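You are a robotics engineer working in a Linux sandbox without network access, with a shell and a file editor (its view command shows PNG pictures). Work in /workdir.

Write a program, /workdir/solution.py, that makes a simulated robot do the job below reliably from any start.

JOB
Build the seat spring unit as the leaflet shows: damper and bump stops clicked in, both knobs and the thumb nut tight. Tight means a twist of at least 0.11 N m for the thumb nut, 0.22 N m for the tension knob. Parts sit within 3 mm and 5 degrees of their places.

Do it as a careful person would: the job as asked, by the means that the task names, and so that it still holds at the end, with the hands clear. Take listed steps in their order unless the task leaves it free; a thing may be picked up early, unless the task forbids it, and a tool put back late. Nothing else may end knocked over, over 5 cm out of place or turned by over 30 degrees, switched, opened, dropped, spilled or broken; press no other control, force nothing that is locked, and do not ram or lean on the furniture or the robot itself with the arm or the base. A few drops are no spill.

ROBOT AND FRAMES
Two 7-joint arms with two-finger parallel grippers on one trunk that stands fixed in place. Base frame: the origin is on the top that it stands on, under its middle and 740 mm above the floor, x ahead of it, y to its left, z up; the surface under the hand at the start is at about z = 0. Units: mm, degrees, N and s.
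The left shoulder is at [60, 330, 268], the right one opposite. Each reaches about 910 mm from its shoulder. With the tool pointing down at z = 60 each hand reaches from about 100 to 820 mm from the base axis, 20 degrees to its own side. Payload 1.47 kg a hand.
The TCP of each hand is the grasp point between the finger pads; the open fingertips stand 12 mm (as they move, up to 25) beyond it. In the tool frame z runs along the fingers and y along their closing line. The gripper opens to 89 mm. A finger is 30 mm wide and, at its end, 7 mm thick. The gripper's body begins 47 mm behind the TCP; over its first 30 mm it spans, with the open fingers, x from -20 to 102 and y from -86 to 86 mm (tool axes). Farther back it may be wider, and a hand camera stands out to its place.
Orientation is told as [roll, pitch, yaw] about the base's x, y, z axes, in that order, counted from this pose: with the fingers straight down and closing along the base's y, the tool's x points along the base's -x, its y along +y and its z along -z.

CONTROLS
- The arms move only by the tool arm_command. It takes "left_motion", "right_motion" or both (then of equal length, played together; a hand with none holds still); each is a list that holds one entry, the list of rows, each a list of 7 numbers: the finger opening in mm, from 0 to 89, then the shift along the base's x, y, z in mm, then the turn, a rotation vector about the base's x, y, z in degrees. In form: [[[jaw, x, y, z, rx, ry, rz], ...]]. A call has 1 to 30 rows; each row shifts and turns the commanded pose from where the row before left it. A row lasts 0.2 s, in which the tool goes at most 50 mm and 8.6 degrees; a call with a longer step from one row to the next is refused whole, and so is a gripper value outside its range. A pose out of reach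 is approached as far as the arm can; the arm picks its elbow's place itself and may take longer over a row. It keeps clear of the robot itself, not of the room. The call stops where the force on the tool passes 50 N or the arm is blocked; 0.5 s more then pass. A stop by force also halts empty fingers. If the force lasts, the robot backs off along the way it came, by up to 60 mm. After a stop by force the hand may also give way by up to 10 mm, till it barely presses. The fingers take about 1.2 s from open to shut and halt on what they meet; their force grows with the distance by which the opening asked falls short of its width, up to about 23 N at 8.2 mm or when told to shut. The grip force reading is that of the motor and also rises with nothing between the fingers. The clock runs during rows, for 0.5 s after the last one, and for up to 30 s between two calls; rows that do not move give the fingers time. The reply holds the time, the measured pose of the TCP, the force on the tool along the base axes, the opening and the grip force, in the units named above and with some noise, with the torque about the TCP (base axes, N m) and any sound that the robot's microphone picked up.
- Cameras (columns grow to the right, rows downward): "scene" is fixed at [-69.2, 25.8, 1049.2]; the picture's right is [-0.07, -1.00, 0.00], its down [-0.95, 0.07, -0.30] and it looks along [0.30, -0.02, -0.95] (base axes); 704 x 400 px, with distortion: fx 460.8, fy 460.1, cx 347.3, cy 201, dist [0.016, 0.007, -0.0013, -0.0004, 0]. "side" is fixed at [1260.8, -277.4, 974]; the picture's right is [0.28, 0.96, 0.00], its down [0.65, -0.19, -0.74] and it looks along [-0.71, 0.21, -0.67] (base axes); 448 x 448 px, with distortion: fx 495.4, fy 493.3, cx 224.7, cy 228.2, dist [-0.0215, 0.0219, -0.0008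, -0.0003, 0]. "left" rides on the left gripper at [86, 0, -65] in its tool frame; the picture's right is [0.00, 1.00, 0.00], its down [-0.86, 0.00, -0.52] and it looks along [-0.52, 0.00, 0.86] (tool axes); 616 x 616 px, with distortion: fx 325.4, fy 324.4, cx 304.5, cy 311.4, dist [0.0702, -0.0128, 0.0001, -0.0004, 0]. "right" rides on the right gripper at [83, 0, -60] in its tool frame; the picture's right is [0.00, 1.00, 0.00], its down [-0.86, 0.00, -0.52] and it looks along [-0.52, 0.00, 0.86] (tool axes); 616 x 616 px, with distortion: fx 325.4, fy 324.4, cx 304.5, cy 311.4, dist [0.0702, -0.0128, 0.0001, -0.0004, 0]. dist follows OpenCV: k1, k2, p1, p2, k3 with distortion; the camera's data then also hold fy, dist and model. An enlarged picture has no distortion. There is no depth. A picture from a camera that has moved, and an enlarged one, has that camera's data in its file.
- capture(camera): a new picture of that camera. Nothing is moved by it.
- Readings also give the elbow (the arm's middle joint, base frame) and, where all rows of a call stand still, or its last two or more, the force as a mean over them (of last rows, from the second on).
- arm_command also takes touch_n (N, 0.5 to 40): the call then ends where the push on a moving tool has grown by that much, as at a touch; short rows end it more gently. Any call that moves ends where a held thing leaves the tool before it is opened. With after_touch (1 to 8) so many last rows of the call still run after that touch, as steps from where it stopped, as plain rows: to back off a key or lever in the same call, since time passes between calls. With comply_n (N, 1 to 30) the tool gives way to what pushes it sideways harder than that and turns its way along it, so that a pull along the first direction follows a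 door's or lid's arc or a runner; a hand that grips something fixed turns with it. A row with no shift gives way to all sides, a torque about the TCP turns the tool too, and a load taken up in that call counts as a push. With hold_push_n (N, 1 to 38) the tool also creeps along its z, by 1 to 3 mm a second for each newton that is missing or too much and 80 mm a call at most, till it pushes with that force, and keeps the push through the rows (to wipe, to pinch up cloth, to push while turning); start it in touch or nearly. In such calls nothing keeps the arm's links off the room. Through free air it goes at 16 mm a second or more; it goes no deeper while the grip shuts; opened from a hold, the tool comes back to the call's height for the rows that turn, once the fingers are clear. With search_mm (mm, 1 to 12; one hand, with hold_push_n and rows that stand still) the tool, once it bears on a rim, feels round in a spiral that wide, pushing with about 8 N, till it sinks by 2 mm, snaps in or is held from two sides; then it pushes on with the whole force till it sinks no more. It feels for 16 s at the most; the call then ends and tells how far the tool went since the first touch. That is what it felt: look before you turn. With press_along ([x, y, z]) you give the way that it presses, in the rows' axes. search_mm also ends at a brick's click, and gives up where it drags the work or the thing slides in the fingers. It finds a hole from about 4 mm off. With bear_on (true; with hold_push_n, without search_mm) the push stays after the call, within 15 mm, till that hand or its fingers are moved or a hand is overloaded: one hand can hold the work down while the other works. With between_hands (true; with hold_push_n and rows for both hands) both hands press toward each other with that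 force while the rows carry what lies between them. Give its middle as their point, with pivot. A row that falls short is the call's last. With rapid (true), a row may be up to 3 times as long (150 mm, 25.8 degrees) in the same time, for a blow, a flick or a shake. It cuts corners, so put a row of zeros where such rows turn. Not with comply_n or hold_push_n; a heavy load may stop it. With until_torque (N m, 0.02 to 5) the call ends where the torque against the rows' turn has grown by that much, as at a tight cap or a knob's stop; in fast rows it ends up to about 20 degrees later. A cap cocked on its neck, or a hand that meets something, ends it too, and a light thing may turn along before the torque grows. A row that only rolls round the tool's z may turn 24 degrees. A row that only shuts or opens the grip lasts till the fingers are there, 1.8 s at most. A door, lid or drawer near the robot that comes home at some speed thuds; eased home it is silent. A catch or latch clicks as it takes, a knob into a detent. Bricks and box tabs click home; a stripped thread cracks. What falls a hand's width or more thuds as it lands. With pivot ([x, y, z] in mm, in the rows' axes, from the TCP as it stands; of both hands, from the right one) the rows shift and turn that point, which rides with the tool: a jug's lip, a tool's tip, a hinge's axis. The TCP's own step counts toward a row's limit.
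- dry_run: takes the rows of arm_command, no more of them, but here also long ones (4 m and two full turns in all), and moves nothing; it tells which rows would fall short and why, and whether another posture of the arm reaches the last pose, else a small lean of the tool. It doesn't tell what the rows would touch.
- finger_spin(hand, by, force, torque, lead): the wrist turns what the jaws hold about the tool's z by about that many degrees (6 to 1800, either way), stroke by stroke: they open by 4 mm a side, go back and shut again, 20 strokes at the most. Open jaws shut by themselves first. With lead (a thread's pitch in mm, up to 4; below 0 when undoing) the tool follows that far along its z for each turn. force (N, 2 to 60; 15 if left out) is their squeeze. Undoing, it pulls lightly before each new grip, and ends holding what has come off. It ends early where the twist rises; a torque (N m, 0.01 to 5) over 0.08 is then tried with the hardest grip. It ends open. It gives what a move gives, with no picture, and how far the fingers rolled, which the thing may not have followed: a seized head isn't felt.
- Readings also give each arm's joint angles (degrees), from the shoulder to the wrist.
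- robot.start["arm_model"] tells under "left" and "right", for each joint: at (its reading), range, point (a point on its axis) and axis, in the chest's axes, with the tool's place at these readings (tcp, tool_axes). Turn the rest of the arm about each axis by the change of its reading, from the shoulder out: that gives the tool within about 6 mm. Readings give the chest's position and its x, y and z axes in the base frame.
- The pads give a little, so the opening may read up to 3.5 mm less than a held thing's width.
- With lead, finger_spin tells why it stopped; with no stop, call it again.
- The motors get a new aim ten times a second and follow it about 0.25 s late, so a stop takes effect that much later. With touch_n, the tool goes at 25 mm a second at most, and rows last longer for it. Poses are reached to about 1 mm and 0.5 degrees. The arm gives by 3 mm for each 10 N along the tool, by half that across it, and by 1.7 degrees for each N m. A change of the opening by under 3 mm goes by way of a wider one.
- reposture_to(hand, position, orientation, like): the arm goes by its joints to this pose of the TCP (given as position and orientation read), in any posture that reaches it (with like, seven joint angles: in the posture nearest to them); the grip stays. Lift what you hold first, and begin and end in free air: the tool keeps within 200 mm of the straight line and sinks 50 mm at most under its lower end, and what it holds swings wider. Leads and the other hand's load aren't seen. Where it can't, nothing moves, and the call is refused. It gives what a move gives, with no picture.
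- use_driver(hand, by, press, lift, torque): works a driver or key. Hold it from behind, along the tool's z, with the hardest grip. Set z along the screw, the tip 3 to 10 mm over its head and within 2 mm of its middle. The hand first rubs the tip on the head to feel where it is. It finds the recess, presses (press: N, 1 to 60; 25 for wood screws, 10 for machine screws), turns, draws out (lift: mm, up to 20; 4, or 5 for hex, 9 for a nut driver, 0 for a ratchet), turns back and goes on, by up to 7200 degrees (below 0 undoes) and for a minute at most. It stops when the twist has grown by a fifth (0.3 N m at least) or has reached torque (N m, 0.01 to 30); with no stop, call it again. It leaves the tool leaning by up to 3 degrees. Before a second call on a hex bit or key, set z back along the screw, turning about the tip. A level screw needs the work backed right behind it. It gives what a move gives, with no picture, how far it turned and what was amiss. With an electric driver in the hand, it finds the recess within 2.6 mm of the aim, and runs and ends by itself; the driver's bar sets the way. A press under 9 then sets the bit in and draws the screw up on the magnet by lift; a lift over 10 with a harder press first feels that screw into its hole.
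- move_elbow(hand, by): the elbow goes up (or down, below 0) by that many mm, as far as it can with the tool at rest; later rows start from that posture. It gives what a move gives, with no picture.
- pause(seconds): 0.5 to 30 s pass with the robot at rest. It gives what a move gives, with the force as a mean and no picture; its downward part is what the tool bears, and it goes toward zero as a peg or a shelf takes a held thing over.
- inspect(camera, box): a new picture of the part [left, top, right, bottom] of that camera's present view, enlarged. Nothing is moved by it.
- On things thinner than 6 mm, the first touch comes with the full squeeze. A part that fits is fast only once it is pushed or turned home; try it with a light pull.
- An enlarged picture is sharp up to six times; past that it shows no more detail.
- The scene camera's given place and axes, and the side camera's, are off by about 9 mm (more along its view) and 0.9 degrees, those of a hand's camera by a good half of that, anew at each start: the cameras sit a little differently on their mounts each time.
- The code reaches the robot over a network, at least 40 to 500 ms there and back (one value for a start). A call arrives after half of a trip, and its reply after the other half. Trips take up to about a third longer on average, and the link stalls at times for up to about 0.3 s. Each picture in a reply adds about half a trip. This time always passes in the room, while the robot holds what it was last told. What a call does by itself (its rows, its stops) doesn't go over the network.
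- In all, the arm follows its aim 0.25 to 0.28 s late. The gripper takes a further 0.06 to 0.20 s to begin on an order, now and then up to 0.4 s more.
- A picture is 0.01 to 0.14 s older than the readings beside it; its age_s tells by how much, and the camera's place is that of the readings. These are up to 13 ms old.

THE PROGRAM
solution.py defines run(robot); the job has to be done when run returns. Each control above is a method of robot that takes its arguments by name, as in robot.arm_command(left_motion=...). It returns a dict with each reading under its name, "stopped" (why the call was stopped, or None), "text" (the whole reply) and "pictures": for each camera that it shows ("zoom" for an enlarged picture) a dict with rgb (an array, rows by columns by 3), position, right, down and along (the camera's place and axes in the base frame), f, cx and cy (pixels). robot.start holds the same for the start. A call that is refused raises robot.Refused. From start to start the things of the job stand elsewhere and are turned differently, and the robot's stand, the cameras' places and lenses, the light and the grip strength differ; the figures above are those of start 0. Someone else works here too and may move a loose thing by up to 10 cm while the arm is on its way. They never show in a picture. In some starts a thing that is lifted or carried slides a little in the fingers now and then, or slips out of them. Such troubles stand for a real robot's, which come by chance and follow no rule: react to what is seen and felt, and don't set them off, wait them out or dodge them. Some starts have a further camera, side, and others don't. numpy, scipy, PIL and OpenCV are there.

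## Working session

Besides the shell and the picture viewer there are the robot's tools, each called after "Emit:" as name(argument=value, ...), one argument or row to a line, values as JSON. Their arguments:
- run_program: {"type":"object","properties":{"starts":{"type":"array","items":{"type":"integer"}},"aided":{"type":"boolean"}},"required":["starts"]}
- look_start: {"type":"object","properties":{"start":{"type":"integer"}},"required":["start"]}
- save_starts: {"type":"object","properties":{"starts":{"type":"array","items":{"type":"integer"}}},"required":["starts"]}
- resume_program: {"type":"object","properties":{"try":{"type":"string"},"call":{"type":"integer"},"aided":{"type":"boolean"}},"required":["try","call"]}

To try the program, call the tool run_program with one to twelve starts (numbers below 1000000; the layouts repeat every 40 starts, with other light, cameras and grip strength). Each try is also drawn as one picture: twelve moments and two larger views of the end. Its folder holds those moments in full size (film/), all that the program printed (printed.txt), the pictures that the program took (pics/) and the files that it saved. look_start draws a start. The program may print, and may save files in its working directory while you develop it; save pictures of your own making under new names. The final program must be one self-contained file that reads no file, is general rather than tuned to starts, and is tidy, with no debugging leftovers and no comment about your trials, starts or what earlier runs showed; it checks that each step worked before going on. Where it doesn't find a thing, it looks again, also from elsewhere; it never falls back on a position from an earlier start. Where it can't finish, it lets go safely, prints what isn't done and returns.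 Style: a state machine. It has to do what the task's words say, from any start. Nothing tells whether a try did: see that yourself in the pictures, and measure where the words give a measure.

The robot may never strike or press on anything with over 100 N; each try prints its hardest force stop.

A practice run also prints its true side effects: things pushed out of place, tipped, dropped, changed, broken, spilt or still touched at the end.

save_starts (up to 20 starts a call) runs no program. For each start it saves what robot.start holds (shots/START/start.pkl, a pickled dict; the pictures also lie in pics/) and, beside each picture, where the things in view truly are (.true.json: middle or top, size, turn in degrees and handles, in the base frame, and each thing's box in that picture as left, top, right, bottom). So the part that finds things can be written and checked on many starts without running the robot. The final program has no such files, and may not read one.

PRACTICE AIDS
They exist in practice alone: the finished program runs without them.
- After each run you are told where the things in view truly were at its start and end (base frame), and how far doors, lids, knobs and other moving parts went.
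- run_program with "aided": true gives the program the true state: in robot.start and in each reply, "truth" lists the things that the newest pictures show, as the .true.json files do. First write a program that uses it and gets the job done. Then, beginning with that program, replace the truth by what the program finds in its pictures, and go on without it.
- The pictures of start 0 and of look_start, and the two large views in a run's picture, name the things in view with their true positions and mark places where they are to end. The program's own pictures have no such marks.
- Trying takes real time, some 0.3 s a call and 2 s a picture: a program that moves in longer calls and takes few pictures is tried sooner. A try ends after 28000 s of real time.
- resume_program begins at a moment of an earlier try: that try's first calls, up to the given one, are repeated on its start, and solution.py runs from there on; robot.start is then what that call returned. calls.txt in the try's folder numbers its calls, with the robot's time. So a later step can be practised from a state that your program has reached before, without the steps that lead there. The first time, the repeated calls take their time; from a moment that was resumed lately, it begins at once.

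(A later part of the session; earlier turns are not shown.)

```bash
cd /workdir; cat src/a_head.py src/b_shapes.py src/c_parts.py
```

```text
"""Builds the seat spring unit with two arms, as a state machine.

Lengths are in mm, angles in degrees, forces in N; poses are 4x4 matrices in the base frame.
"""
import functools
import itertools
from dataclasses import dataclass, field

import cv2
import numpy as np
from scipy.spatial.transform import Rotation

HANDS = ("left", "right")
X, Y, Z = np.eye(3)


class Trouble(Exception):
    """A step did not work out; the state machine decides how to go on."""


# ---------------------------------------------------------------- poses

def unit(v):
    return v / np.maximum(np.linalg.norm(v, axis=-1, keepdims=True), 1e-9)


def pose(place=(0, 0, 0), turn=(0, 0, 0)):
    """The pose with this place and this rotation vector."""
    m = np.eye(4)
    m[:3, :3] = cv2.Rodrigues(np.radians(np.array(turn, float)))[0]
    m[:3, 3] = place
    return m


def apply(m, points):
    return np.asarray(points) @ m[:3, :3].T + m[:3, 3]


def inverse(m):
    return np.linalg.inv(m)


def shifted(m, by):
    return pose(by) @ m


def turn_between(a, b):
    """The rotation vector, in base axes, that turns pose a into pose b."""
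    return Rotation.from_matrix(b[:3, :3] @ a[:3, :3].T).as_rotvec(degrees=True)


def angle_between(u, v):
    return float(np.degrees(np.arccos(np.clip(unit(u) @ unit(v), -1, 1))))


def bearing(v):
    return float(np.degrees(np.arctan2(v[1], v[0])))


def wrap(angle, period=360):
    return (angle + period / 2) % period - period / 2


def tool_pose(place, yaw, pitch=0.0, roll=0.0):
    """The tool pose for an orientation as the robot tells it."""
    m = pose(place)
    m[:3, :3] = Rotation.from_euler("xyz", [roll, pitch, yaw], degrees=True).as_matrix() * [-1, 1, -1]
    return m


# ---------------------------------------------------------------- solids

def polygon_distance(corners, points):
    """Signed distance of 2-D points from a polygon, below 0 inside."""
    side = np.roll(corners, -1, 0) - corners
    dx, dy = points[:, :1] - corners[:, 0], points[:, 1:] - corners[:, 1]
    share = np.clip((dx * side[:, 0] + dy * side[:, 1]) / (side ** 2).sum(1), 0, 1)
    gap = np.sqrt(((dx - share * side[:, 0]) ** 2 + (dy - share * side[:, 1]) ** 2).min(1))
    straddles = (dy >= 0) != (dy >= side[:, 1])
    crosses = straddles & ((dx * side[:, 1] - dy * side[:, 0] < 0) == (side[:, 1] > 0))
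    return np.where(crosses.sum(1) % 2, -gap, gap)


def circle(radius, x=0.0, count=32):
    a = np.arange(count) * 2 * np.pi / count
    return np.c_[x + radius * np.cos(a), radius * np.sin(a)]


def plate(length, width, corner=0.0):
    """The anticlockwise outline of a rectangle, with its corners cut off."""
    x, y = length / 2, width / 2
    half = [(x, -y + corner), (x, y - corner), (x - corner, y), (-x + corner, y)] if corner else [(x, -y), (x, y)]
    return np.r_[half, -np.array(half)]


def line_points(a, b, step):
    count = int(np.ceil(np.linalg.norm(b - a) / step))
    share = (np.arange(count)[:, None] + 0.5) / count
    return np.c_[a + share * (b - a), np.tile(unit(b - a), (count, 1))]


class Turned:
    """A solid of revolution, from its anticlockwise (radius, height) profile, with its axis at x."""

    def __init__(self, profile, x=0.0, sides=True):
        self.profile, self.origin, self.sides = np.array(profile, float), x * X, sides
        self.run = np.roll(self.profile, -1, 0) - self.profile
        self.normals = unit(self.run[:, ::-1] * [1, -1])
        (_, bottom), (radius, top) = self.profile.min(0), self.profile.max(0)
        self.low, self.high = np.array([x - radius, -radius, bottom]), np.array([x + radius, radius, top])
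        self.section = self.profile.copy()
        self.section[self.profile[:, 0] == 0, 0] = -radius
        rings = [np.c_[circle(r, x, 24), np.full(24, h)] for r, h in self.profile]
        self.hulls = [np.r_[a, b] for a, b, (out, _) in zip(rings, rings[1:], self.normals) if out > 0.05]

    def distance(self, points):
        p = points - self.origin
        return polygon_distance(self.section, np.c_[np.hypot(p[:, 0], p[:, 1]), p[:, 2]])

    def edges(self, eye, step):
        """Points with their tangents on the rims and flanks that an eye at this place may see."""
        eye = eye - self.origin
        far, toward = np.hypot(*eye[:2]) + 1e-6, np.arctan2(eye[1], eye[0])
        found = []
        for k, (r, h) in enumerate(self.profile):
            if r == 0:
                continue
            count = max(12, int(2 * np.pi * r / step))
            a = (np.arange(count) + 0.5) * 2 * np.pi / count
            facing = self.normals[[k - 1, k]] @ np.array([far * np.cos(a) - r, np.full(count, eye[2] - h)])
            a = a[(facing > 0).any(0)] + toward
            found.append(np.c_[r * np.cos(a), r * np.sin(a), h + 0 * a, -np.sin(a), np.cos(a), 0 * a])
            out, up = self.normals[k]
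            grazing = (out * r - up * (eye[2] - h)) / (out * far) if out > 0.05 else 2
            if abs(grazing) < 1 and self.sides:
                for a in toward + np.array([-1, 1]) * np.arccos(grazing):
                    lift = np.array([[np.cos(a), np.sin(a), 0], Z])
                    found.append(line_points(self.profile[k] @ lift, (self.profile[k] + self.run[k]) @ lift, step))
        return np.vstack(found) + np.r_[self.origin, 0, 0, 0]


class Slab:
    """A flat solid between two heights: an anticlockwise outline, less the holes in it."""

    def __init__(self, outline, bottom, top, holes=()):
        self.outline, self.holes = np.array(outline, float), holes
        self.low, self.high = np.r_[self.outline.min(0), bottom], np.r_[self.outline.max(0), top]
        ring = np.vstack([np.linspace(a, b, int(np.linalg.norm(b - a) / 25) + 1, endpoint=False)
                          for a, b in zip(self.outline, np.roll(self.outline, -1, 0))])
        levels = np.linspace(bottom, top, int((top - bottom) / 25) + 2)
        self.hulls = [np.vstack([np.c_[ring, np.full(len(ring), level)] for level in levels])]

    def distance(self, points):
        flat = polygon_distance(self.outline, points[:, :2])
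        for hole in self.holes:
            flat = np.maximum(flat, -polygon_distance(hole, points[:, :2]))
        both = np.c_[flat, np.maximum(self.low[2] - points[:, 2], points[:, 2] - self.high[2])]
        return np.linalg.norm(np.maximum(both, 0), axis=1) + np.minimum(both.max(1), 0)

    def edges(self, eye, step):
        found = []
        for ring in (self.outline, *(hole[::-1] for hole in self.holes)):
            closed = np.r_[ring, ring[:1]]
            run = np.diff(closed, axis=0)
            length = np.r_[0, np.cumsum(np.linalg.norm(run, axis=1))]
            count = max(12, int(length[-1] / step))
            at = (np.arange(count) + 0.5) * length[-1] / count
            flat = np.c_[np.interp(at, length, closed[:, 0]), np.interp(at, length, closed[:, 1])]
            way = unit(run)[np.searchsorted(length, at) - 1]
            wall_seen = ((eye[:2] - flat) * way[:, ::-1]) @ [1, -1] > 0
            for height, face_seen in ((self.low[2], eye[2] < self.low[2]), (self.high[2], eye[2] > self.high[2])):
                found.append(np.c_[flat, height + 0 * at, way, 0 * at][wall_seen | face_seen])
        return np.vstack(found)


class Shape:
    """Solids that form one rigid thing."""

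    def __init__(self, *solids):
        self.solids = solids
        self.low, self.high = np.min([s.low for s in solids], 0), np.max([s.high for s in solids], 0)
        self.middle, self.radius = (self.low + self.high) / 2, np.linalg.norm(self.high - self.low) / 2
        self.hulls = [hull for solid in solids for hull in solid.hulls]
        self.corners = np.array(list(itertools.product(*zip(self.low, self.high))))

    def distance(self, points, limit):
        """Signed distance of the points from the shape; it is not worked out beyond the limit."""
        gap = np.full(len(points), float(limit))
        for solid in self.solids:
            near = np.flatnonzero(((points > solid.low - limit) & (points < solid.high + limit)).all(1))
            if len(near):
                gap[near] = np.minimum(gap[near], solid.distance(points[near]))
        return gap

    def hides(self, points, eye):
        """Which of the points this shape hides from the eye."""
        way, far = unit(eye - points) + 1e-9, np.linalg.norm(eye - points, axis=1)
        hidden = np.zeros(len(points), bool)
        for solid in self.solids:
            bounds = (np.array([solid.low, solid.high])[:, None] - points) / way
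            enter, leave = np.maximum(bounds.min(0).max(1), 0), np.minimum(bounds.max(0).min(1), far)
            near = np.flatnonzero((leave > enter) & ~hidden)
            if len(near):
                steps = enter[near, None] + (leave - enter)[near, None] * np.linspace(0.12, 0.98, 16) ** 2
                samples = points[near, None] + steps[..., None] * way[near, None]
                hidden[near] = (solid.distance(samples.reshape(-1, 3)).reshape(len(near), -1) < -0.12).any(1)
        return hidden

    def edges(self, eye, step):
        found = np.vstack([solid.edges(eye, step) for solid in self.solids])
        return found[~self.hides(found[:, :3], eye)]

    def spheres(self):
        """Small spheres (x, y, z, radius) along the shape's rims and flanks."""
        eyes = 1000 * np.array([(1, 0, 1), (-1, 0, -1), (0, 1, 1), (0, -1, -1)])
        points = np.vstack([solid.edges(eye, 4)[:, :3] for solid in self.solids for eye in eyes])
        points = points[np.unique(np.round(points / (self.radius / 12 + 5)), axis=0, return_index=True)[1]]
        return np.c_[points, np.full(len(points), 0.5)]


# ---------------------------------------------------------------- the things of the job

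PLATE_TOP, POST_X, POST_TOP, STOP_X, ROD_TOP = 12, 100, 127, 48, 122
POST = [(0, PLATE_TOP), (5, PLATE_TOP), (5, POST_TOP - 1.5), (4, POST_TOP), (0, POST_TOP)]
BOSS = [(3.6, 6), (8.8, 6), (8.8, 24), (3.6, 24)]
STAR = circle(1, count=48) * (20.6 + 1.5 * np.cos(np.arange(48) * np.pi / 4))[:, None]

BASE = Shape(Slab(plate(280, 100, 12), 0, PLATE_TOP, [circle(4.5, STOP_X), circle(4.5, -STOP_X)]),
             Turned(POST, POST_X), Turned(POST, -POST_X),
             Turned([(13.5, PLATE_TOP), (19, PLATE_TOP), (19, 26), (15.5, 26), (13.5, 24)]))
RACK = Shape(Slab(plate(164, 104, 4), 0, 18))
REST = Shape(Slab(plate(124, 14), 0, 12), *(Slab(plate(14, 56) + (x, 0), 0, 12) for x in (-69, 69)))
LEAFLET = Shape(Slab([(0, 0), (193, 0), (151, 265)], -210, 210))
BOARD, BOARD_IN_LEAFLET = Shape(Slab(plate(302, 420) + (154, 0), -3, 0)), pose(turn=60 * Z) @ pose(turn=-90 * X)
COLUMN = Shape(Turned([(0, 0), (64, 0), (64, 10), (48, 12), (50, 170), (75, 230), (75, 330), (0, 330)]))
CLAMP = Shape(Turned([(0, 0), (50, 0), (50, 70), (85, 70), (85, 120), (0, 120)]))
POLE = Shape(Turned([(0, 0), (35, 0), (35, 1200), (0, 1200)], -20))


@dataclass(frozen=True)
class Kind:
    """A kind of part. Its frame lies in the middle of its lower end, with z up as it is mounted."""
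    name: str
    colour: str
    shape: Shape
    tilts: tuple  # how far it is tilted in the ways that it can lie other than upright
    band: tuple  # where the fingers take it: from and to which height, and how wide it is there
    seats: tuple  # how far along the base its places are
    height: float  # how high above the table it sits when mounted
    entry: float  # the height at which it meets its hole, post or rod


def turned(*profile):
    return Shape(Turned(profile))


POSTS = (POST_X, -POST_X)
DAMPER = Kind("damper", "blue",
              turned((0, 0), (12, 0), (13, 1), (13, 52), (10, 55), (5, 55), (5, 74), (9, 74), (9, 77), (4, 77),
                     (4, 109), (3, 110), (0, 110)), (90,), (1, 52, 26), (0,), PLATE_TOP, 26)
STOP = Kind("bump stop", "black",
            turned((0, 0), (3.8, 0), (3.8, 8), (12, 8), (12, 28.5), (8, 45), (6, 47), (0, 47)),
            (90, 180), (8, 28.5, 24), (STOP_X, -STOP_X), 4, PLATE_TOP)
CUP = Kind("spring cup", "yellow", turned((5.6, 0), (25, 0), (25, 5), (15, 5), (15, 16), (12, 19), (5.6, 19)),
           (133, 180), (5, 16, 30), POSTS, PLATE_TOP, POST_TOP)
SPRING = Kind("spring", "red", turned((16, 0), (22, 0), (22, 72), (16, 72)), (90,), (0, 72, 44), POSTS, 17, POST_TOP)
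BRACKET = Kind("bracket", "green",
               Shape(Slab(plate(256, 48, 10), 0, 6, [circle(10.4, POST_X), circle(10.4, -POST_X), circle(4.6)]),
                     Turned(BOSS, STOP_X), Turned(BOSS, -STOP_X)), (), (0, 6, 48), (0,), 89, ROD_TOP)
BUSH = Kind("guide bush", "white", turned((5.5, 0), (10, 0), (10, 13), (15, 13), (15, 26.5), (13.5, 28), (5.5, 28)),
            (68, 90, 180), (13, 26.5, 30), POSTS, 82, POST_TOP)
KNOB = Kind("tension knob", "black",
            Shape(Turned([(5.8, 0), (10, 0), (10, 11), (5.8, 11)]), Slab(STAR, 11, 21),
                  Turned([(5.8, 21), (18, 21), (15, 23), (5.8, 23)])), (45, 180), (11, 21, 39), POSTS, 110, POST_TOP)
BUFFER = Kind("rubber buffer", "orange", turned((4.5, 0), (12, 0), (14, 2), (14, 10), (12, 12), (4.5, 12)),
              (90,), (2, 10, 28), (0,), 95, ROD_TOP)
NUT = Kind("thumb nut", "yellow", turned((4.3, 0), (9, 0), (9, 5), (14, 5), (14, 17), (4.3, 17)),
           (45, 90, 180), (5, 17, 28), (0,), 107, ROD_TOP)
LEAFLET_ORDER = (DAMPER, STOP, CUP, SPRING, BRACKET, BUSH, KNOB, BUFFER, NUT)
THREADS = {KNOB: (1.5, 0.22), NUT: (1.25, 0.11)}  # pitch, and the twist in N m that counts as tight


@dataclass(eq=False)
class Thing:
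    name: str
    shape: Shape
    pose: np.ndarray
    kind: Kind = None
    seat: float = None  # how far along the base it is mounted
    fallen: bool = False

    @property
    def middle(self):
        return apply(self.pose, self.shape.middle)

    def hides(self, points, eye):
        back = inverse(self.pose)
        return self.shape.hides(apply(back, points), apply(back, eye))


def clearance(things, centres, radii, limit=30):
    """For each set of spheres, how far it keeps from the things; it is not worked out beyond the limit."""
    points, reach = centres.reshape(-1, 3), limit + radii.max()
    gap = np.full(len(points), reach)
    for thing in things:
        corners = apply(thing.pose, thing.shape.corners)
        near = np.flatnonzero(((points > corners.min(0) - reach) & (points < corners.max(0) + reach)).all(1))
        if len(near):
            gap[near] = np.minimum(gap[near], thing.shape.distance(apply(inverse(thing.pose), points[near]), reach))
    return np.minimum((gap.reshape(centres.shape[:-1]) - radii).min(-1), limit)
```

```bash
cd /workdir; cat src/d_view.py src/e_arm.py
```

```text
# ---------------------------------------------------------------- pictures

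HUES = dict(red=(-12, 12, 0.4), orange=(14, 31, 0.5), wood=(30, 41, 0.3), yellow=(36, 66, 0.5), green=(110, 160, 0.25),
            blue=(200, 240, 0.3))


class View:
    """A picture from an arm's camera, with the tool's pose at that moment."""

    def __init__(self, picture, arm):
        self.rgb, self.arm, self.tool = np.ascontiguousarray(picture["rgb"]), arm, arm.pose
        self.hand = np.r_[finger_spheres(arm.width), hand_spheres(arm.width)]
        self.focal = np.array([picture["f"], picture.get("fy", picture["f"])])
        self.centre = np.array([picture["cx"], picture["cy"]]) - 0.5
        self.dist = np.array(picture.get("dist", np.zeros(5)), float)
        self.size = np.array(self.rgb.shape[1::-1])
        self.blurred = {}

    @property
    def pose(self):
        return self.tool @ self.arm.mount

    @property
    def eye(self):
        return self.pose[:3, 3]

    def behind_hand(self, points):
        """Which of the points the hand hides."""
        eye = self.arm.mount[:3, 3]
        sight, centres = apply(inverse(self.tool), points) - eye, self.hand[:, :3] - eye
        far = np.linalg.norm(sight, axis=1)[:, None]
        along = np.clip(sight @ centres.T / far, 0, far)
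        return ((centres ** 2).sum(1) - 2 * along * (sight @ centres.T) / far + along ** 2 < self.hand[:, 3] ** 2).any(1)

    def pixels(self, local):
        """Where points, given in the camera's frame, lie in the picture."""
        x, y = np.moveaxis(np.clip(local[..., :2] / np.maximum(local[..., 2:], 1e-3), -1.6, 1.6), -1, 0)
        k1, k2, p1, p2, k3 = self.dist
        r = x * x + y * y
        gain = 1 + r * (k1 + r * (k2 + r * k3))
        bent = [x * gain + 2 * p1 * x * y + p2 * (r + 2 * x * x), y * gain + p1 * (r + 2 * y * y) + 2 * p2 * x * y]
        return np.stack(bent, -1) * self.focal + self.centre

    def project(self, points):
        return self.pixels(apply(inverse(self.pose), points))

    def shows(self, pixels, margin=1):
        return ((pixels >= margin) & (pixels <= self.size - 1 - margin)).all(-1)

    def rays(self, pixels):
        matrix = np.array([[self.focal[0], 0, self.centre[0]], [0, self.focal[1], self.centre[1]], [0, 0, 1]])
        flat = cv2.undistortPoints(np.array(pixels, float).reshape(-1, 1, 2), matrix, self.dist)[:, 0]
        return unit(np.c_[flat, np.ones(len(flat))] @ self.pose[:3, :3].T)

    def on_level(self, pixels, height):
        """The points at this height that the pixels show."""
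        rays = self.rays(pixels)
        return self.eye + rays * ((height - self.eye[2]) / np.minimum(rays[:, 2:], -0.05))

    def scale(self, point):
        """Pixels per mm at this point."""
        return self.focal[0] / max(apply(inverse(self.pose), point)[2], 20)

    def silhouette(self, shape, place, mask=None):
        """Marks the pixels that the shape covers."""
        mask = np.zeros(self.rgb.shape[:2], np.uint8) if mask is None else mask
        for hull in shape.hulls:
            local = apply(inverse(self.pose) @ place, hull)
            if (local[:, 2] > 10).sum() > 2:
                corners = cv2.convexHull(np.round(8 * self.pixels(local[local[:, 2] > 10])).astype(np.int32))
                cv2.fillConvexPoly(mask, corners, 1, shift=3)
        return mask

    def free(self, things=()):
        """Marks the pixels that neither the hand nor one of the things covers."""
        mask = np.zeros(self.rgb.shape[:2], np.uint8)
        for thing in things:
            self.silhouette(thing.shape, thing.pose, mask)
        return (cv2.dilate(mask, np.ones((5, 5))) == 0) & self.past_hand

    def past_hand(self):
        coarse = np.stack(np.meshgrid(*(np.arange(3.5, size, 8) for size in self.size)), -1)
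        hidden = self.behind_hand(self.eye + 300 * self.rays(coarse)).reshape(coarse.shape[:2]).astype(np.uint8)
        return cv2.resize(cv2.dilate(hidden, np.ones((3, 3))), tuple(self.size), interpolation=cv2.INTER_NEAREST) == 0

    def hsv(self):
        """Hue, saturation and brightness, with the table's colour as grey of brightness 1."""
        smooth = cv2.GaussianBlur(self.rgb.astype(np.float32), (0, 0), max(0.6, self.focal[0] / 1000))
        hue, saturation, value = cv2.split(cv2.cvtColor(smooth / np.float32(self.arm.white), cv2.COLOR_RGB2HSV))
        table = value[(saturation < 0.05) & (value > 90) & (value < 225) & self.free(self.arm.things)]
        return wrap(hue - 150) + 150, saturation, value / (np.median(table) if len(table) > 3000 else 145)

    def coloured(self, colour):
        """Marks the pixels that have this colour."""
        hue, saturation, value = self.hsv
        if colour in ("black", "white"):
            return (saturation < 0.25) & (value < 0.62 if colour == "black" else value > 1.2)
        low, high, least = HUES[colour]
        return (hue > low) & (hue < high) & (saturation > least - 0.2 * (value > 1.45)) & (value > 0.15)

    def sample(self, pixels, blur):
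        """The picture's colours at these pixels, on a scale that makes dark and bright edges alike."""
        blur = 2 ** (round(2 * np.log2(max(blur, 0.7))) / 2)
        if blur not in self.blurred:
            self.blurred[blur] = np.log(cv2.GaussianBlur(self.rgb.astype(np.float32), (0, 0), blur) + 40)
        grid = np.asarray(pixels, np.float32).reshape(len(pixels), -1, 2)
        colours = cv2.remap(self.blurred[blur], grid, None, cv2.INTER_LINEAR, borderMode=cv2.BORDER_REPLICATE)
        return colours.reshape(*pixels.shape[:-1], 3)


class Outline:
    """The edges that a shape shows in one view, and the picture's edges that answer to them."""

    def __init__(self, view, shape, place, screens=(), step=None):
        self.view = view
        self.scale = view.scale(apply(place, shape.middle))
        edges = shape.edges(apply(inverse(place), view.eye), step or max(shape.radius / 45, 1.5 / self.scale))
        points = apply(place, edges[:, :3])
        pixels = view.project(points)
        along = view.project(points + 0.2 * edges[:, 3:] @ place[:3, :3].T) - pixels
        keep = view.shows(pixels, 3) & ~view.behind_hand(points)
        for screen in screens:
            keep[keep] = ~screen.hides(points[keep], view.eye)
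        self.share_seen = keep.mean() if len(keep) else 0.0
        self.points, self.pixels, self.normals = edges[keep, :3], pixels[keep], unit(along[keep, ::-1] * [1, -1])

    def contrast(self, pixels, blur):
        """How strongly the colour changes across the model's edges, if they lay at these pixels (0 to 1)."""
        across = self.normals[:, None] * max(blur, 0.8)
        change = self.view.sample(pixels + across, blur) - self.view.sample(pixels - across, blur)
        change = np.linalg.norm(change, axis=-1)
        return change / (change + 0.2)

    def best_shift(self, reach):
        """The shift in the picture, of up to so many mm, that lays the outline on the most edges."""
        shift, span = np.zeros(2), reach * self.scale
        while True:
            pitch = max(span / 10, 0.5)
            steps = np.arange(-span, span + 1e-6, pitch)
            tries = shift + np.stack(np.meshgrid(steps, steps), -1).reshape(-1, 2)
            shift = tries[self.contrast(self.pixels[:, None] + tries, 0.6 * pitch).mean(0).argmax()]
            span = 2 * pitch
            if pitch < max(0.3 * self.scale, 0.6):
                return shift

    def match(self, reach):
        """Finds for each point the likeliest edge within so many mm; gives its offset and its strength."""
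        span = max(reach * self.scale, 2.5)
        steps = np.linspace(-span, span, 25)
        blur = max(span / 10, 0.1 * self.scale)
        strength = self.contrast(self.pixels[:, None] + steps[:, None] * self.normals[:, None], blur)
        before, here, after = strength[:, :-2], strength[:, 1:-1], strength[:, 2:]
        worth = here * (here >= before) * (here > after) * np.exp(-1.5 * (steps[1:-1] / span) ** 2)
        best = np.arange(len(worth)), worth.argmax(1)
        bend = np.minimum(before[best] - 2 * here[best] + after[best], -1e-6)
        nudge = np.clip(0.5 * (before[best] - after[best]) / bend, -0.5, 0.5)
        return steps[1:-1][best[1]] + nudge * (steps[1] - steps[0]), here[best] * (worth[best] > 0)


def align(views, shape, model, spread, reaches, screens=(), start=0.0):
    """Fits parameters so that the shape's edges lie on those in the views.

    model(x, view) gives the shape's pose. `spread` tells how far each parameter may be from its start. Gives the
    parameters and how well the edges are borne out, from 0 to 1.
    """
    spread = np.array(spread, float)
    start = start + 0 * spread
    x, support = start.copy(), 0.0
    for reach in reaches:
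        found = []
        for view in views:
            outline = Outline(view, shape, model(x, view), screens)
            if len(outline.points) >= 8:
                found.append((outline, *outline.match(reach)))
        if not found:
            return x, 0.0

        def misses(x):
            parts = []
            for outline, offset, _ in found:
                pixels = outline.view.project(apply(model(x, outline.view), outline.points))
                parts.append((((pixels - outline.pixels) * outline.normals).sum(1) - offset) / outline.scale)
            return np.concatenate(parts)

        strength = np.concatenate([s for _, _, s in found])
        grain = np.concatenate([np.full(len(s), 0.08 + 0.3 / o.scale) for o, _, s in found])
        miss = misses(x)
        slopes = np.stack([(misses(x + 1e-3 * d) - miss) / 1e-3 for d in np.diag(spread)], 1)
        change = np.zeros(len(x))
        for width in np.geomspace(1, 0.25, 6) * reach:
            left = miss + slopes @ change
            weight = strength ** 2 / (1 + (left / np.maximum(width, grain)) ** 2) ** 2 / grain ** 2
            change = -np.linalg.solve((slopes.T * weight) @ slopes + np.eye(len(x)),
                                      (slopes.T * weight) @ miss + (x - start) / spread)
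        x = x + change * spread
        support = float(np.mean((abs(miss + slopes @ change) < 2.5 * grain) * np.minimum(strength / 0.25, 1)))
    return x, support


# ---------------------------------------------------------------- the arms

WIDE = 89


def finger_tip(width):
    """How far the fingertips stand beyond the TCP at this opening."""
    return np.sqrt(55 ** 2 - (width / 2 - 9.5) ** 2) - 30


def finger_spheres(width):
    """Spheres (x, y, z, radius) that fill the fingers, in the tool's frame."""
    tip, half = finger_tip(width), width / 2
    one = [(x, half + 3.5, tip - back, 3.5) for x in (-12, -6, 0, 6, 12) for back in (3, 8)]
    one += [(x, half + 7, tip - back, 7) for x in (-9, 0, 9) for back in (17, 26, 35)]
    return np.r_[one, np.multiply(one, [1, -1, 1, 1])]


def hand_spheres(width):
    """Spheres that fill the hand behind the fingers."""
    knuckle = [np.interp(width, (0, 45, WIDE), column) for column in ((53, 73, 88), (-38, -51, -70))]
    link = np.linspace((width / 2 + 11, finger_tip(width) - 44), np.subtract(knuckle, (12, 0)), 3)
    link = np.r_[link, np.linspace(link[-1], (40, -100), 3)[1:]]
    spheres = [(x, side * y, z, 12) for x in (-6, 6) for side in (-1, 1) for y, z in link]
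    spheres += [(x, y, -57, 10) for x in (-11, 0, 11) for y in (-28, -14, 0, 14, 28)]
    spheres += [(0, y, z, r) for y in (-24, 0, 24) for z, r in ((-80, 26), (-110, 31), (-140, 36))]
    spheres += [(0, 0, -175, 44), (-44, 0, -95, 19), (-44, 0, -112, 19)]
    return np.array(spheres)


def placed(poses, spheres):
    """The centres of the spheres for each of the poses."""
    return np.einsum("nij,kj->nki", poses[:, :3, :3], spheres[:, :3]) + poses[:, None, :3, 3]


class Chain:
    """The kinematics of one arm, worked out for many postures at once; joint angles are in radians."""

    def __init__(self, model, chest, side):
        self.side, self.rest, self.limits = side, np.radians(model["at"]), np.radians(model["range"])
        self.points, self.axes = apply(chest, model["point"]), unit(np.array(model["axis"])) @ chest[:3, :3].T
        self.tool = pose(apply(chest, model["tcp"]))
        self.tool[:3, :3] = chest[:3, :3] @ Rotation.from_matrix(np.transpose(model["tool_axes"])).as_matrix()
        self.shoulder = self.points[1]

    def forward(self, joints):
        """The tool's poses, and a point and the axis of each joint."""
        frames, points, axes = np.tile(np.eye(4), (len(joints), 1, 1)), [], []
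        for point, axis, angle in zip(self.points, self.axes, (joints - self.rest).T[..., None, None]):
            cross = np.cross(np.eye(3), axis)
            points.append(frames[:, :3, :3] @ point + frames[:, :3, 3])
            axes.append(frames[:, :3, :3] @ axis)
            frames[:, :3, :3] = frames[:, :3, :3] @ (
                np.eye(3) + np.sin(angle) * cross + (1 - np.cos(angle)) * (cross @ cross))
            frames[:, :3, 3] = points[-1] - frames[:, :3, :3] @ point
        return frames @ self.tool, np.stack(points, 1), np.stack(axes, 1)

    def solve(self, poses, seed=None):
        """Postures with the elbow up for the tool poses, and whether each is reached with room to spare."""
        if seed is None:
            out = poses[:, :3, 3] - 200 * poses[:, :3, 2] - self.shoulder
            azimuth = np.arctan2(out[:, 1], out[:, 0])
            yaw = np.arctan2(-poses[:, 1, 0] - poses[:, 0, 1], poses[:, 1, 1] - poses[:, 0, 0])
            seed = np.tile(np.radians([0, 0, 0, 110, 0, 70, 0.0]), (len(poses), 1))
            seed[:, 0] = -self.side * azimuth
            seed[:, 6] = wrap(self.side * (yaw - azimuth) - np.pi, 2 * np.pi)
        joints = np.array(np.broadcast_to(seed, (len(poses), 7)))
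        miss, busy = np.zeros(len(poses)), np.arange(len(poses))
        for _ in range(25):
            tools, points, axes = self.forward(joints[busy])
            turn = Rotation.from_matrix(poses[busy, :3, :3] @ tools[:, :3, :3].transpose(0, 2, 1)).as_rotvec()
            error = np.c_[(poses[busy, :3, 3] - tools[:, :3, 3]) / 300, turn, -0.03 * joints[busy, 2]]
            slopes = np.concatenate([np.cross(axes, tools[:, None, :3, 3] - points) / 300, axes,
                                     np.zeros((len(busy), 7, 1)) + 0.03 * np.eye(7)[:, 2:3]], 2)
            step = np.linalg.solve(slopes @ slopes.transpose(0, 2, 1) + 2e-4 * np.eye(7), slopes @ error[..., None])
            size = abs(step).max(1)
            joints[busy] = np.clip(joints[busy] + step[..., 0] * np.minimum(1, 0.4 / (size + 1e-9)), *self.limits.T)
            miss[busy] = 300 * np.linalg.norm(error[:, :6], axis=1)
            busy = busy[size[:, 0] > 1e-3]
            if not len(busy):
                break
        return joints, (miss < 1) & (self.spare(joints) > 8) & (self.stretch(joints) < 647.5)

    def spare(self, joints):
        """How many degrees the nearest joint is from the end of its range; those of the elbow count double."""
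        return np.degrees(np.minimum(joints - self.limits[:, 0], self.limits[:, 1] - joints) * [1, 1, 1, 2, 1, 1, 1]).min(1)

    def stretch(self, joints):
        """The distance of the wrist from the shoulder."""
        return np.linalg.norm(self.forward(joints)[1][:, 5] - self.shoulder, axis=1)

    def spheres(self, joints):
        """The centres and radii of spheres that fill the arm from the elbow to the hand."""
        tools, points, axes = self.forward(joints)
        elbow, wrist, flange = points[:, 3], points[:, 5], tools[:, :3, 3] - 225 * tools[:, :3, 2]
        forearm = [elbow + share * (wrist - elbow) for share in (0.25, 0.5, 0.75)]
        return np.stack([elbow, *forearm, wrist, flange], 1), np.array([75, 70, 62, 62, 66, 52.0])


class Arm:
    """One arm with its hand and camera. It moves clear of the things that it is told of."""

    def __init__(self, robot, name, things):
        start = robot.start
        chest = pose(start["chest position"])
        chest[:3, :3] = np.transpose(start["chest axes"])
        self.robot, self.name, self.things, self.side = robot, name, things, 1 if name == "left" else -1
        self.chain = Chain(start["arm_model"][name], chest, self.side)
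        self.column = Thing("arm's foot", COLUMN, pose(self.chain.shoulder * [1, 1, 0]))
        things.append(self.column)
        self.other, self.load, self.hold, self.jaw = None, None, None, WIDE
        self.read(start)
        picture = start["pictures"][name]
        camera = pose(picture["position"])
        camera[:3, :3] = Rotation.from_matrix(np.transpose([picture[k] for k in ("right", "down", "along")])).as_matrix()
        self.aim, self.mount, self.white = self.pose, inverse(self.pose) @ camera, np.ones(3)

    def read(self, reply):
        roll, pitch, yaw = reply[f"{self.name}_orientation"]
        self.pose = tool_pose(reply[f"{self.name}_position"], yaw, pitch, roll)
        self.joints = np.radians(reply[f"{self.name}_joint angles"])
        self.width, self.force = reply[f"{self.name}_width"], np.array(reply[f"{self.name}_ft_force"])
        self.text, self.stopped = reply["text"], reply["stopped"]
        if self.load:
            self.load.pose = self.pose @ self.hold

    def call(self, control, **arguments):
        try:
            self.read(getattr(self.robot, control)(**arguments))
        except self.robot.Refused as refusal:
            raise Trouble(f"{control} was refused: {refusal}") from refusal

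    # Moving

    def rows(self, goal, step=40, turn=7):
        """Rows that take the aim straight to the goal."""
        shift, rotation = goal[:3, 3] - self.aim[:3, 3], turn_between(self.aim, goal)
        count = int(np.ceil(max(np.linalg.norm(shift) / step, np.linalg.norm(rotation) / turn, 1e-6)))
        return [[float(self.jaw), *(shift / count).tolist(), *(rotation / count).tolist()]] * count

    def still(self, count):
        return [[float(self.jaw)] + [0.0] * 6] * count

    def play(self, rows, **options):
        """Plays the rows; tells whether they all ran."""
        for first in range(0, len(rows), 30):
            self.call("arm_command", **{f"{self.name}_motion": [rows[first:first + 30]]}, **options)
            if self.stopped:
                break
        return not self.stopped

    def glide(self, goal, step=40, **options):
        """Goes straight to the goal; tells whether it got there without a stop."""
        arrived = self.play(self.rows(goal, step) + self.still(1), **options)
        self.aim = goal if arrived and np.linalg.norm(goal[:3, 3] - self.pose[:3, 3]) < 4 else self.pose
        return arrived

    def grip(self, jaw):
        self.jaw = jaw
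        self.play(self.still(2))

    def hand(self, jaw):
        """Spheres that fill the whole hand with its camera."""
        camera = apply(self.mount, -13 * Z)
        stalk = np.c_[np.linspace(camera, (36, 0, -128), 4), (23, 14, 14, 14)]
        return np.r_[finger_spheres(jaw), hand_spheres(jaw), stalk]

    def lowest(self, tools, jaw):
        """The height of the hand's lowest point for each of the tool poses."""
        hand = self.hand(jaw)
        return (placed(tools, hand)[..., 2] - hand[:, 3]).min(1)

    def room(self, joints, jaw, skip=()):
        """For each posture, how far the arm and the hand keep from the things and from the other arm."""
        things = [thing for thing in self.things if thing is not self.load and thing not in skip]
        tools, hand = self.chain.forward(joints)[0], self.hand(jaw)
        centres, (links, girths) = placed(tools, hand), self.chain.spheres(joints)
        gap = np.minimum(clearance(things, centres, hand[:, 3]),
                         clearance([thing for thing in things if thing is not self.column], links, girths))
        centres, radii = np.concatenate([centres, links], 1), np.r_[hand[:, 3], girths]
        for centre, radius in zip(*self.other.outline()):
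            gap = np.minimum(gap, (np.linalg.norm(centres - centre, axis=2) - radii).min(1) - radius)
        return gap

    def outline(self):
        """A few spheres round this arm as it stands."""
        centres, radii = self.chain.spheres(self.joints[None])
        more = [(centres[0, 0] + self.chain.shoulder) / 2, *apply(self.pose, [(0, 0, -30), (25, 0, -110)])]
        return np.r_[centres[0], more], np.r_[radii, 80, 70, 95]

    def raised(self, joints, height):
        """A posture near the given one with the TCP at least this high, or None."""
        tool = self.chain.forward(joints[None])[0][0]
        if tool[2, 3] >= height:
            return joints
        out = (tool[:3, 3] - self.chain.shoulder) * [1, 1, 0]
        pulls = (0, -60, -120, -180) if np.linalg.norm(out) > 260 else (120, 180, 60, 0)
        tries = np.array([shifted(tool, pull * unit(out) + (height - tool[2, 3]) * Z) for pull in pulls])
        postures, fine = self.chain.solve(tries, joints)
        return postures[fine.argmax()] if fine.any() else None

    def passable(self, path):
        """Whether the postures keep well clear of everything, and high, but for the two ends."""
        gap, tools = self.room(path, self.jaw), self.chain.forward(path)[0]
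        low = self.lowest(tools, self.jaw)
        if self.load:
            points = placed(tools @ self.hold, self.load.shape.spheres)
            gap = np.minimum(gap, clearance([t for t in self.things if t is not self.load], points, np.ones(1)))
            low = np.minimum(low, points[..., 2].min(1))
        steps = np.linalg.norm(np.diff(placed(tools, 80 * np.eye(3)), axis=0), axis=2).max(1)
        gone = np.r_[0, np.cumsum(steps)]

        def enough(values, slope, plenty):
            ramp = np.minimum(values[0] + slope * gone, values[-1] + slope * (gone[-1] - gone))
            return (values >= np.minimum(ramp - 10 * slope - 1, plenty)).all()

        return enough(gap, 0.15, 22) and enough(low, 0.3, 90)

    def route(self, goal):
        """Postures that lead clear of everything to the goal posture, as low as may be."""
        for height in (0, 170, 230, 300, 370, 430):
            stops = [self.joints, self.raised(self.joints, height), self.raised(goal, height), goal]
            if any(stop is None for stop in stops):
                continue
            hops, path = [], []
            for a, b in itertools.pairwise(stops):
                sweep = np.degrees(abs(b - a) * [1, 1, 1, 1, 0.6, 0.6, 0.4]).max()
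                hops += list(np.linspace(a, b, int(np.ceil(sweep / 70)) + 1)[1:])
                path += list(np.linspace(a, b, int(sweep / 1.5) + 2))
            if self.passable(np.array(path)):
                return hops
        raise Trouble(f"no free way for the {self.name} arm")

    def swing(self, goal, joints=None):
        """Goes to the goal through free air, by way of the joints."""
        if joints is None:
            (joints,), (fine,) = self.chain.solve(goal[None])
            if not fine:
                raise Trouble(f"out of the {self.name} arm's reach")
        hops = self.route(joints)
        for k, hop in enumerate(hops):
            tool = goal if k == len(hops) - 1 else self.chain.forward(hop[None])[0][0]
            angles = Rotation.from_matrix(tool[:3, :3] * [-1, 1, -1]).as_euler("xyz", degrees=True)
            self.call("reposture_to", hand=self.name, position=tool[:3, 3].tolist(), orientation=angles.tolist(),
                      like=np.degrees(hop).tolist())
            self.aim = self.pose if self.stopped else tool
            if self.stopped:
                raise Trouble(f"the {self.name} arm was stopped: {self.stopped}")

    def around(self, azimuth, reach, height, pitch=0.0):
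        """A tool pose told from the shoulder, with the azimuth counted toward the arm's own side."""
        place = self.chain.shoulder * [1, 1, 0] + apply(pose(turn=self.side * azimuth * Z), [reach, 0, height])
        return tool_pose(place, self.side * (azimuth + 90), pitch)

    def park(self):
        """Takes the arm out of the other one's way."""
        place = self.around(75, 330, 400)
        if np.linalg.norm(place[:3, 3] - self.pose[:3, 3]) > 30:
            self.swing(place)

    def strain(self, joints):
        """A cost for postures near the end of a joint's range or of the arm's reach."""
        return np.maximum(40 - self.chain.spare(joints), 0) / 20 + np.maximum(self.chain.stretch(joints) - 615, 0) / 15

    # Looking

    def viewpoint(self, point, distance, yaw=None, pitch=0.0):
        """A free pose near the wished one that sees the point, with its posture and its cost; or None."""
        tries = np.array(list(itertools.product(range(0, 360, 20), (-30, -15, 0, 15, 30), (1, 1.3, 1.7))))
        tools = np.array([tool_pose((0, 0, 0), turn, lean) for turn, lean, _ in tries])
        cameras = tools @ self.mount
        eyes = point - cameras[:, :3, 2] * distance * tries[:, 2:]
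        tools[:, :3, 3] = eyes - cameras[:, :3, 3]
        joints, fine = self.chain.solve(tools)
        cost = self.strain(joints) + abs(tries[:, 1] - pitch) / 20 + 3 * (tries[:, 2] - 1)
        cost += abs(joints - self.joints).sum(1) / 4 if yaw is None else abs(wrap(tries[:, 0] - yaw)) / 25
        fine &= (self.room(joints, self.jaw) > 25) & (self.lowest(tools, self.jaw) > 85)
        for k in sorted(np.flatnonzero(fine), key=lambda k: cost[k]):
            start = point + 45 * unit(eyes[k] - point) + np.c_[circle(12, count=4), np.zeros(4)]
            if not any(thing.hides(start, eyes[k]).any() for thing in self.things if thing.shape.high[2] > 200):
                return tools[k], joints[k], cost[k]
        return None

    def look(self, point=None, size=None):
        """A picture from the hand's camera; with a point, an enlarged one of so many mm round it."""
        if point is None:
            picture = self.robot.capture(camera=self.name)["pictures"][self.name]
        else:
            whole = self.robot.start["pictures"][self.name]
            local = apply(inverse(self.pose @ self.mount), point)
            middle = local[:2] / local[2] * whole["f"] + [whole["cx"], whole["cy"]]
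            width = len(whole["rgb"])
            half = np.clip(size / 2 / local[2] * whole["f"], width / 12, width / 2)
            middle = np.clip(middle, half, width - half)
            box = np.round(np.r_[middle - half, middle + half]).astype(int).tolist()
            picture = self.robot.inspect(camera=self.name, box=box)["pictures"]["zoom"]
        return View(picture, self)
```

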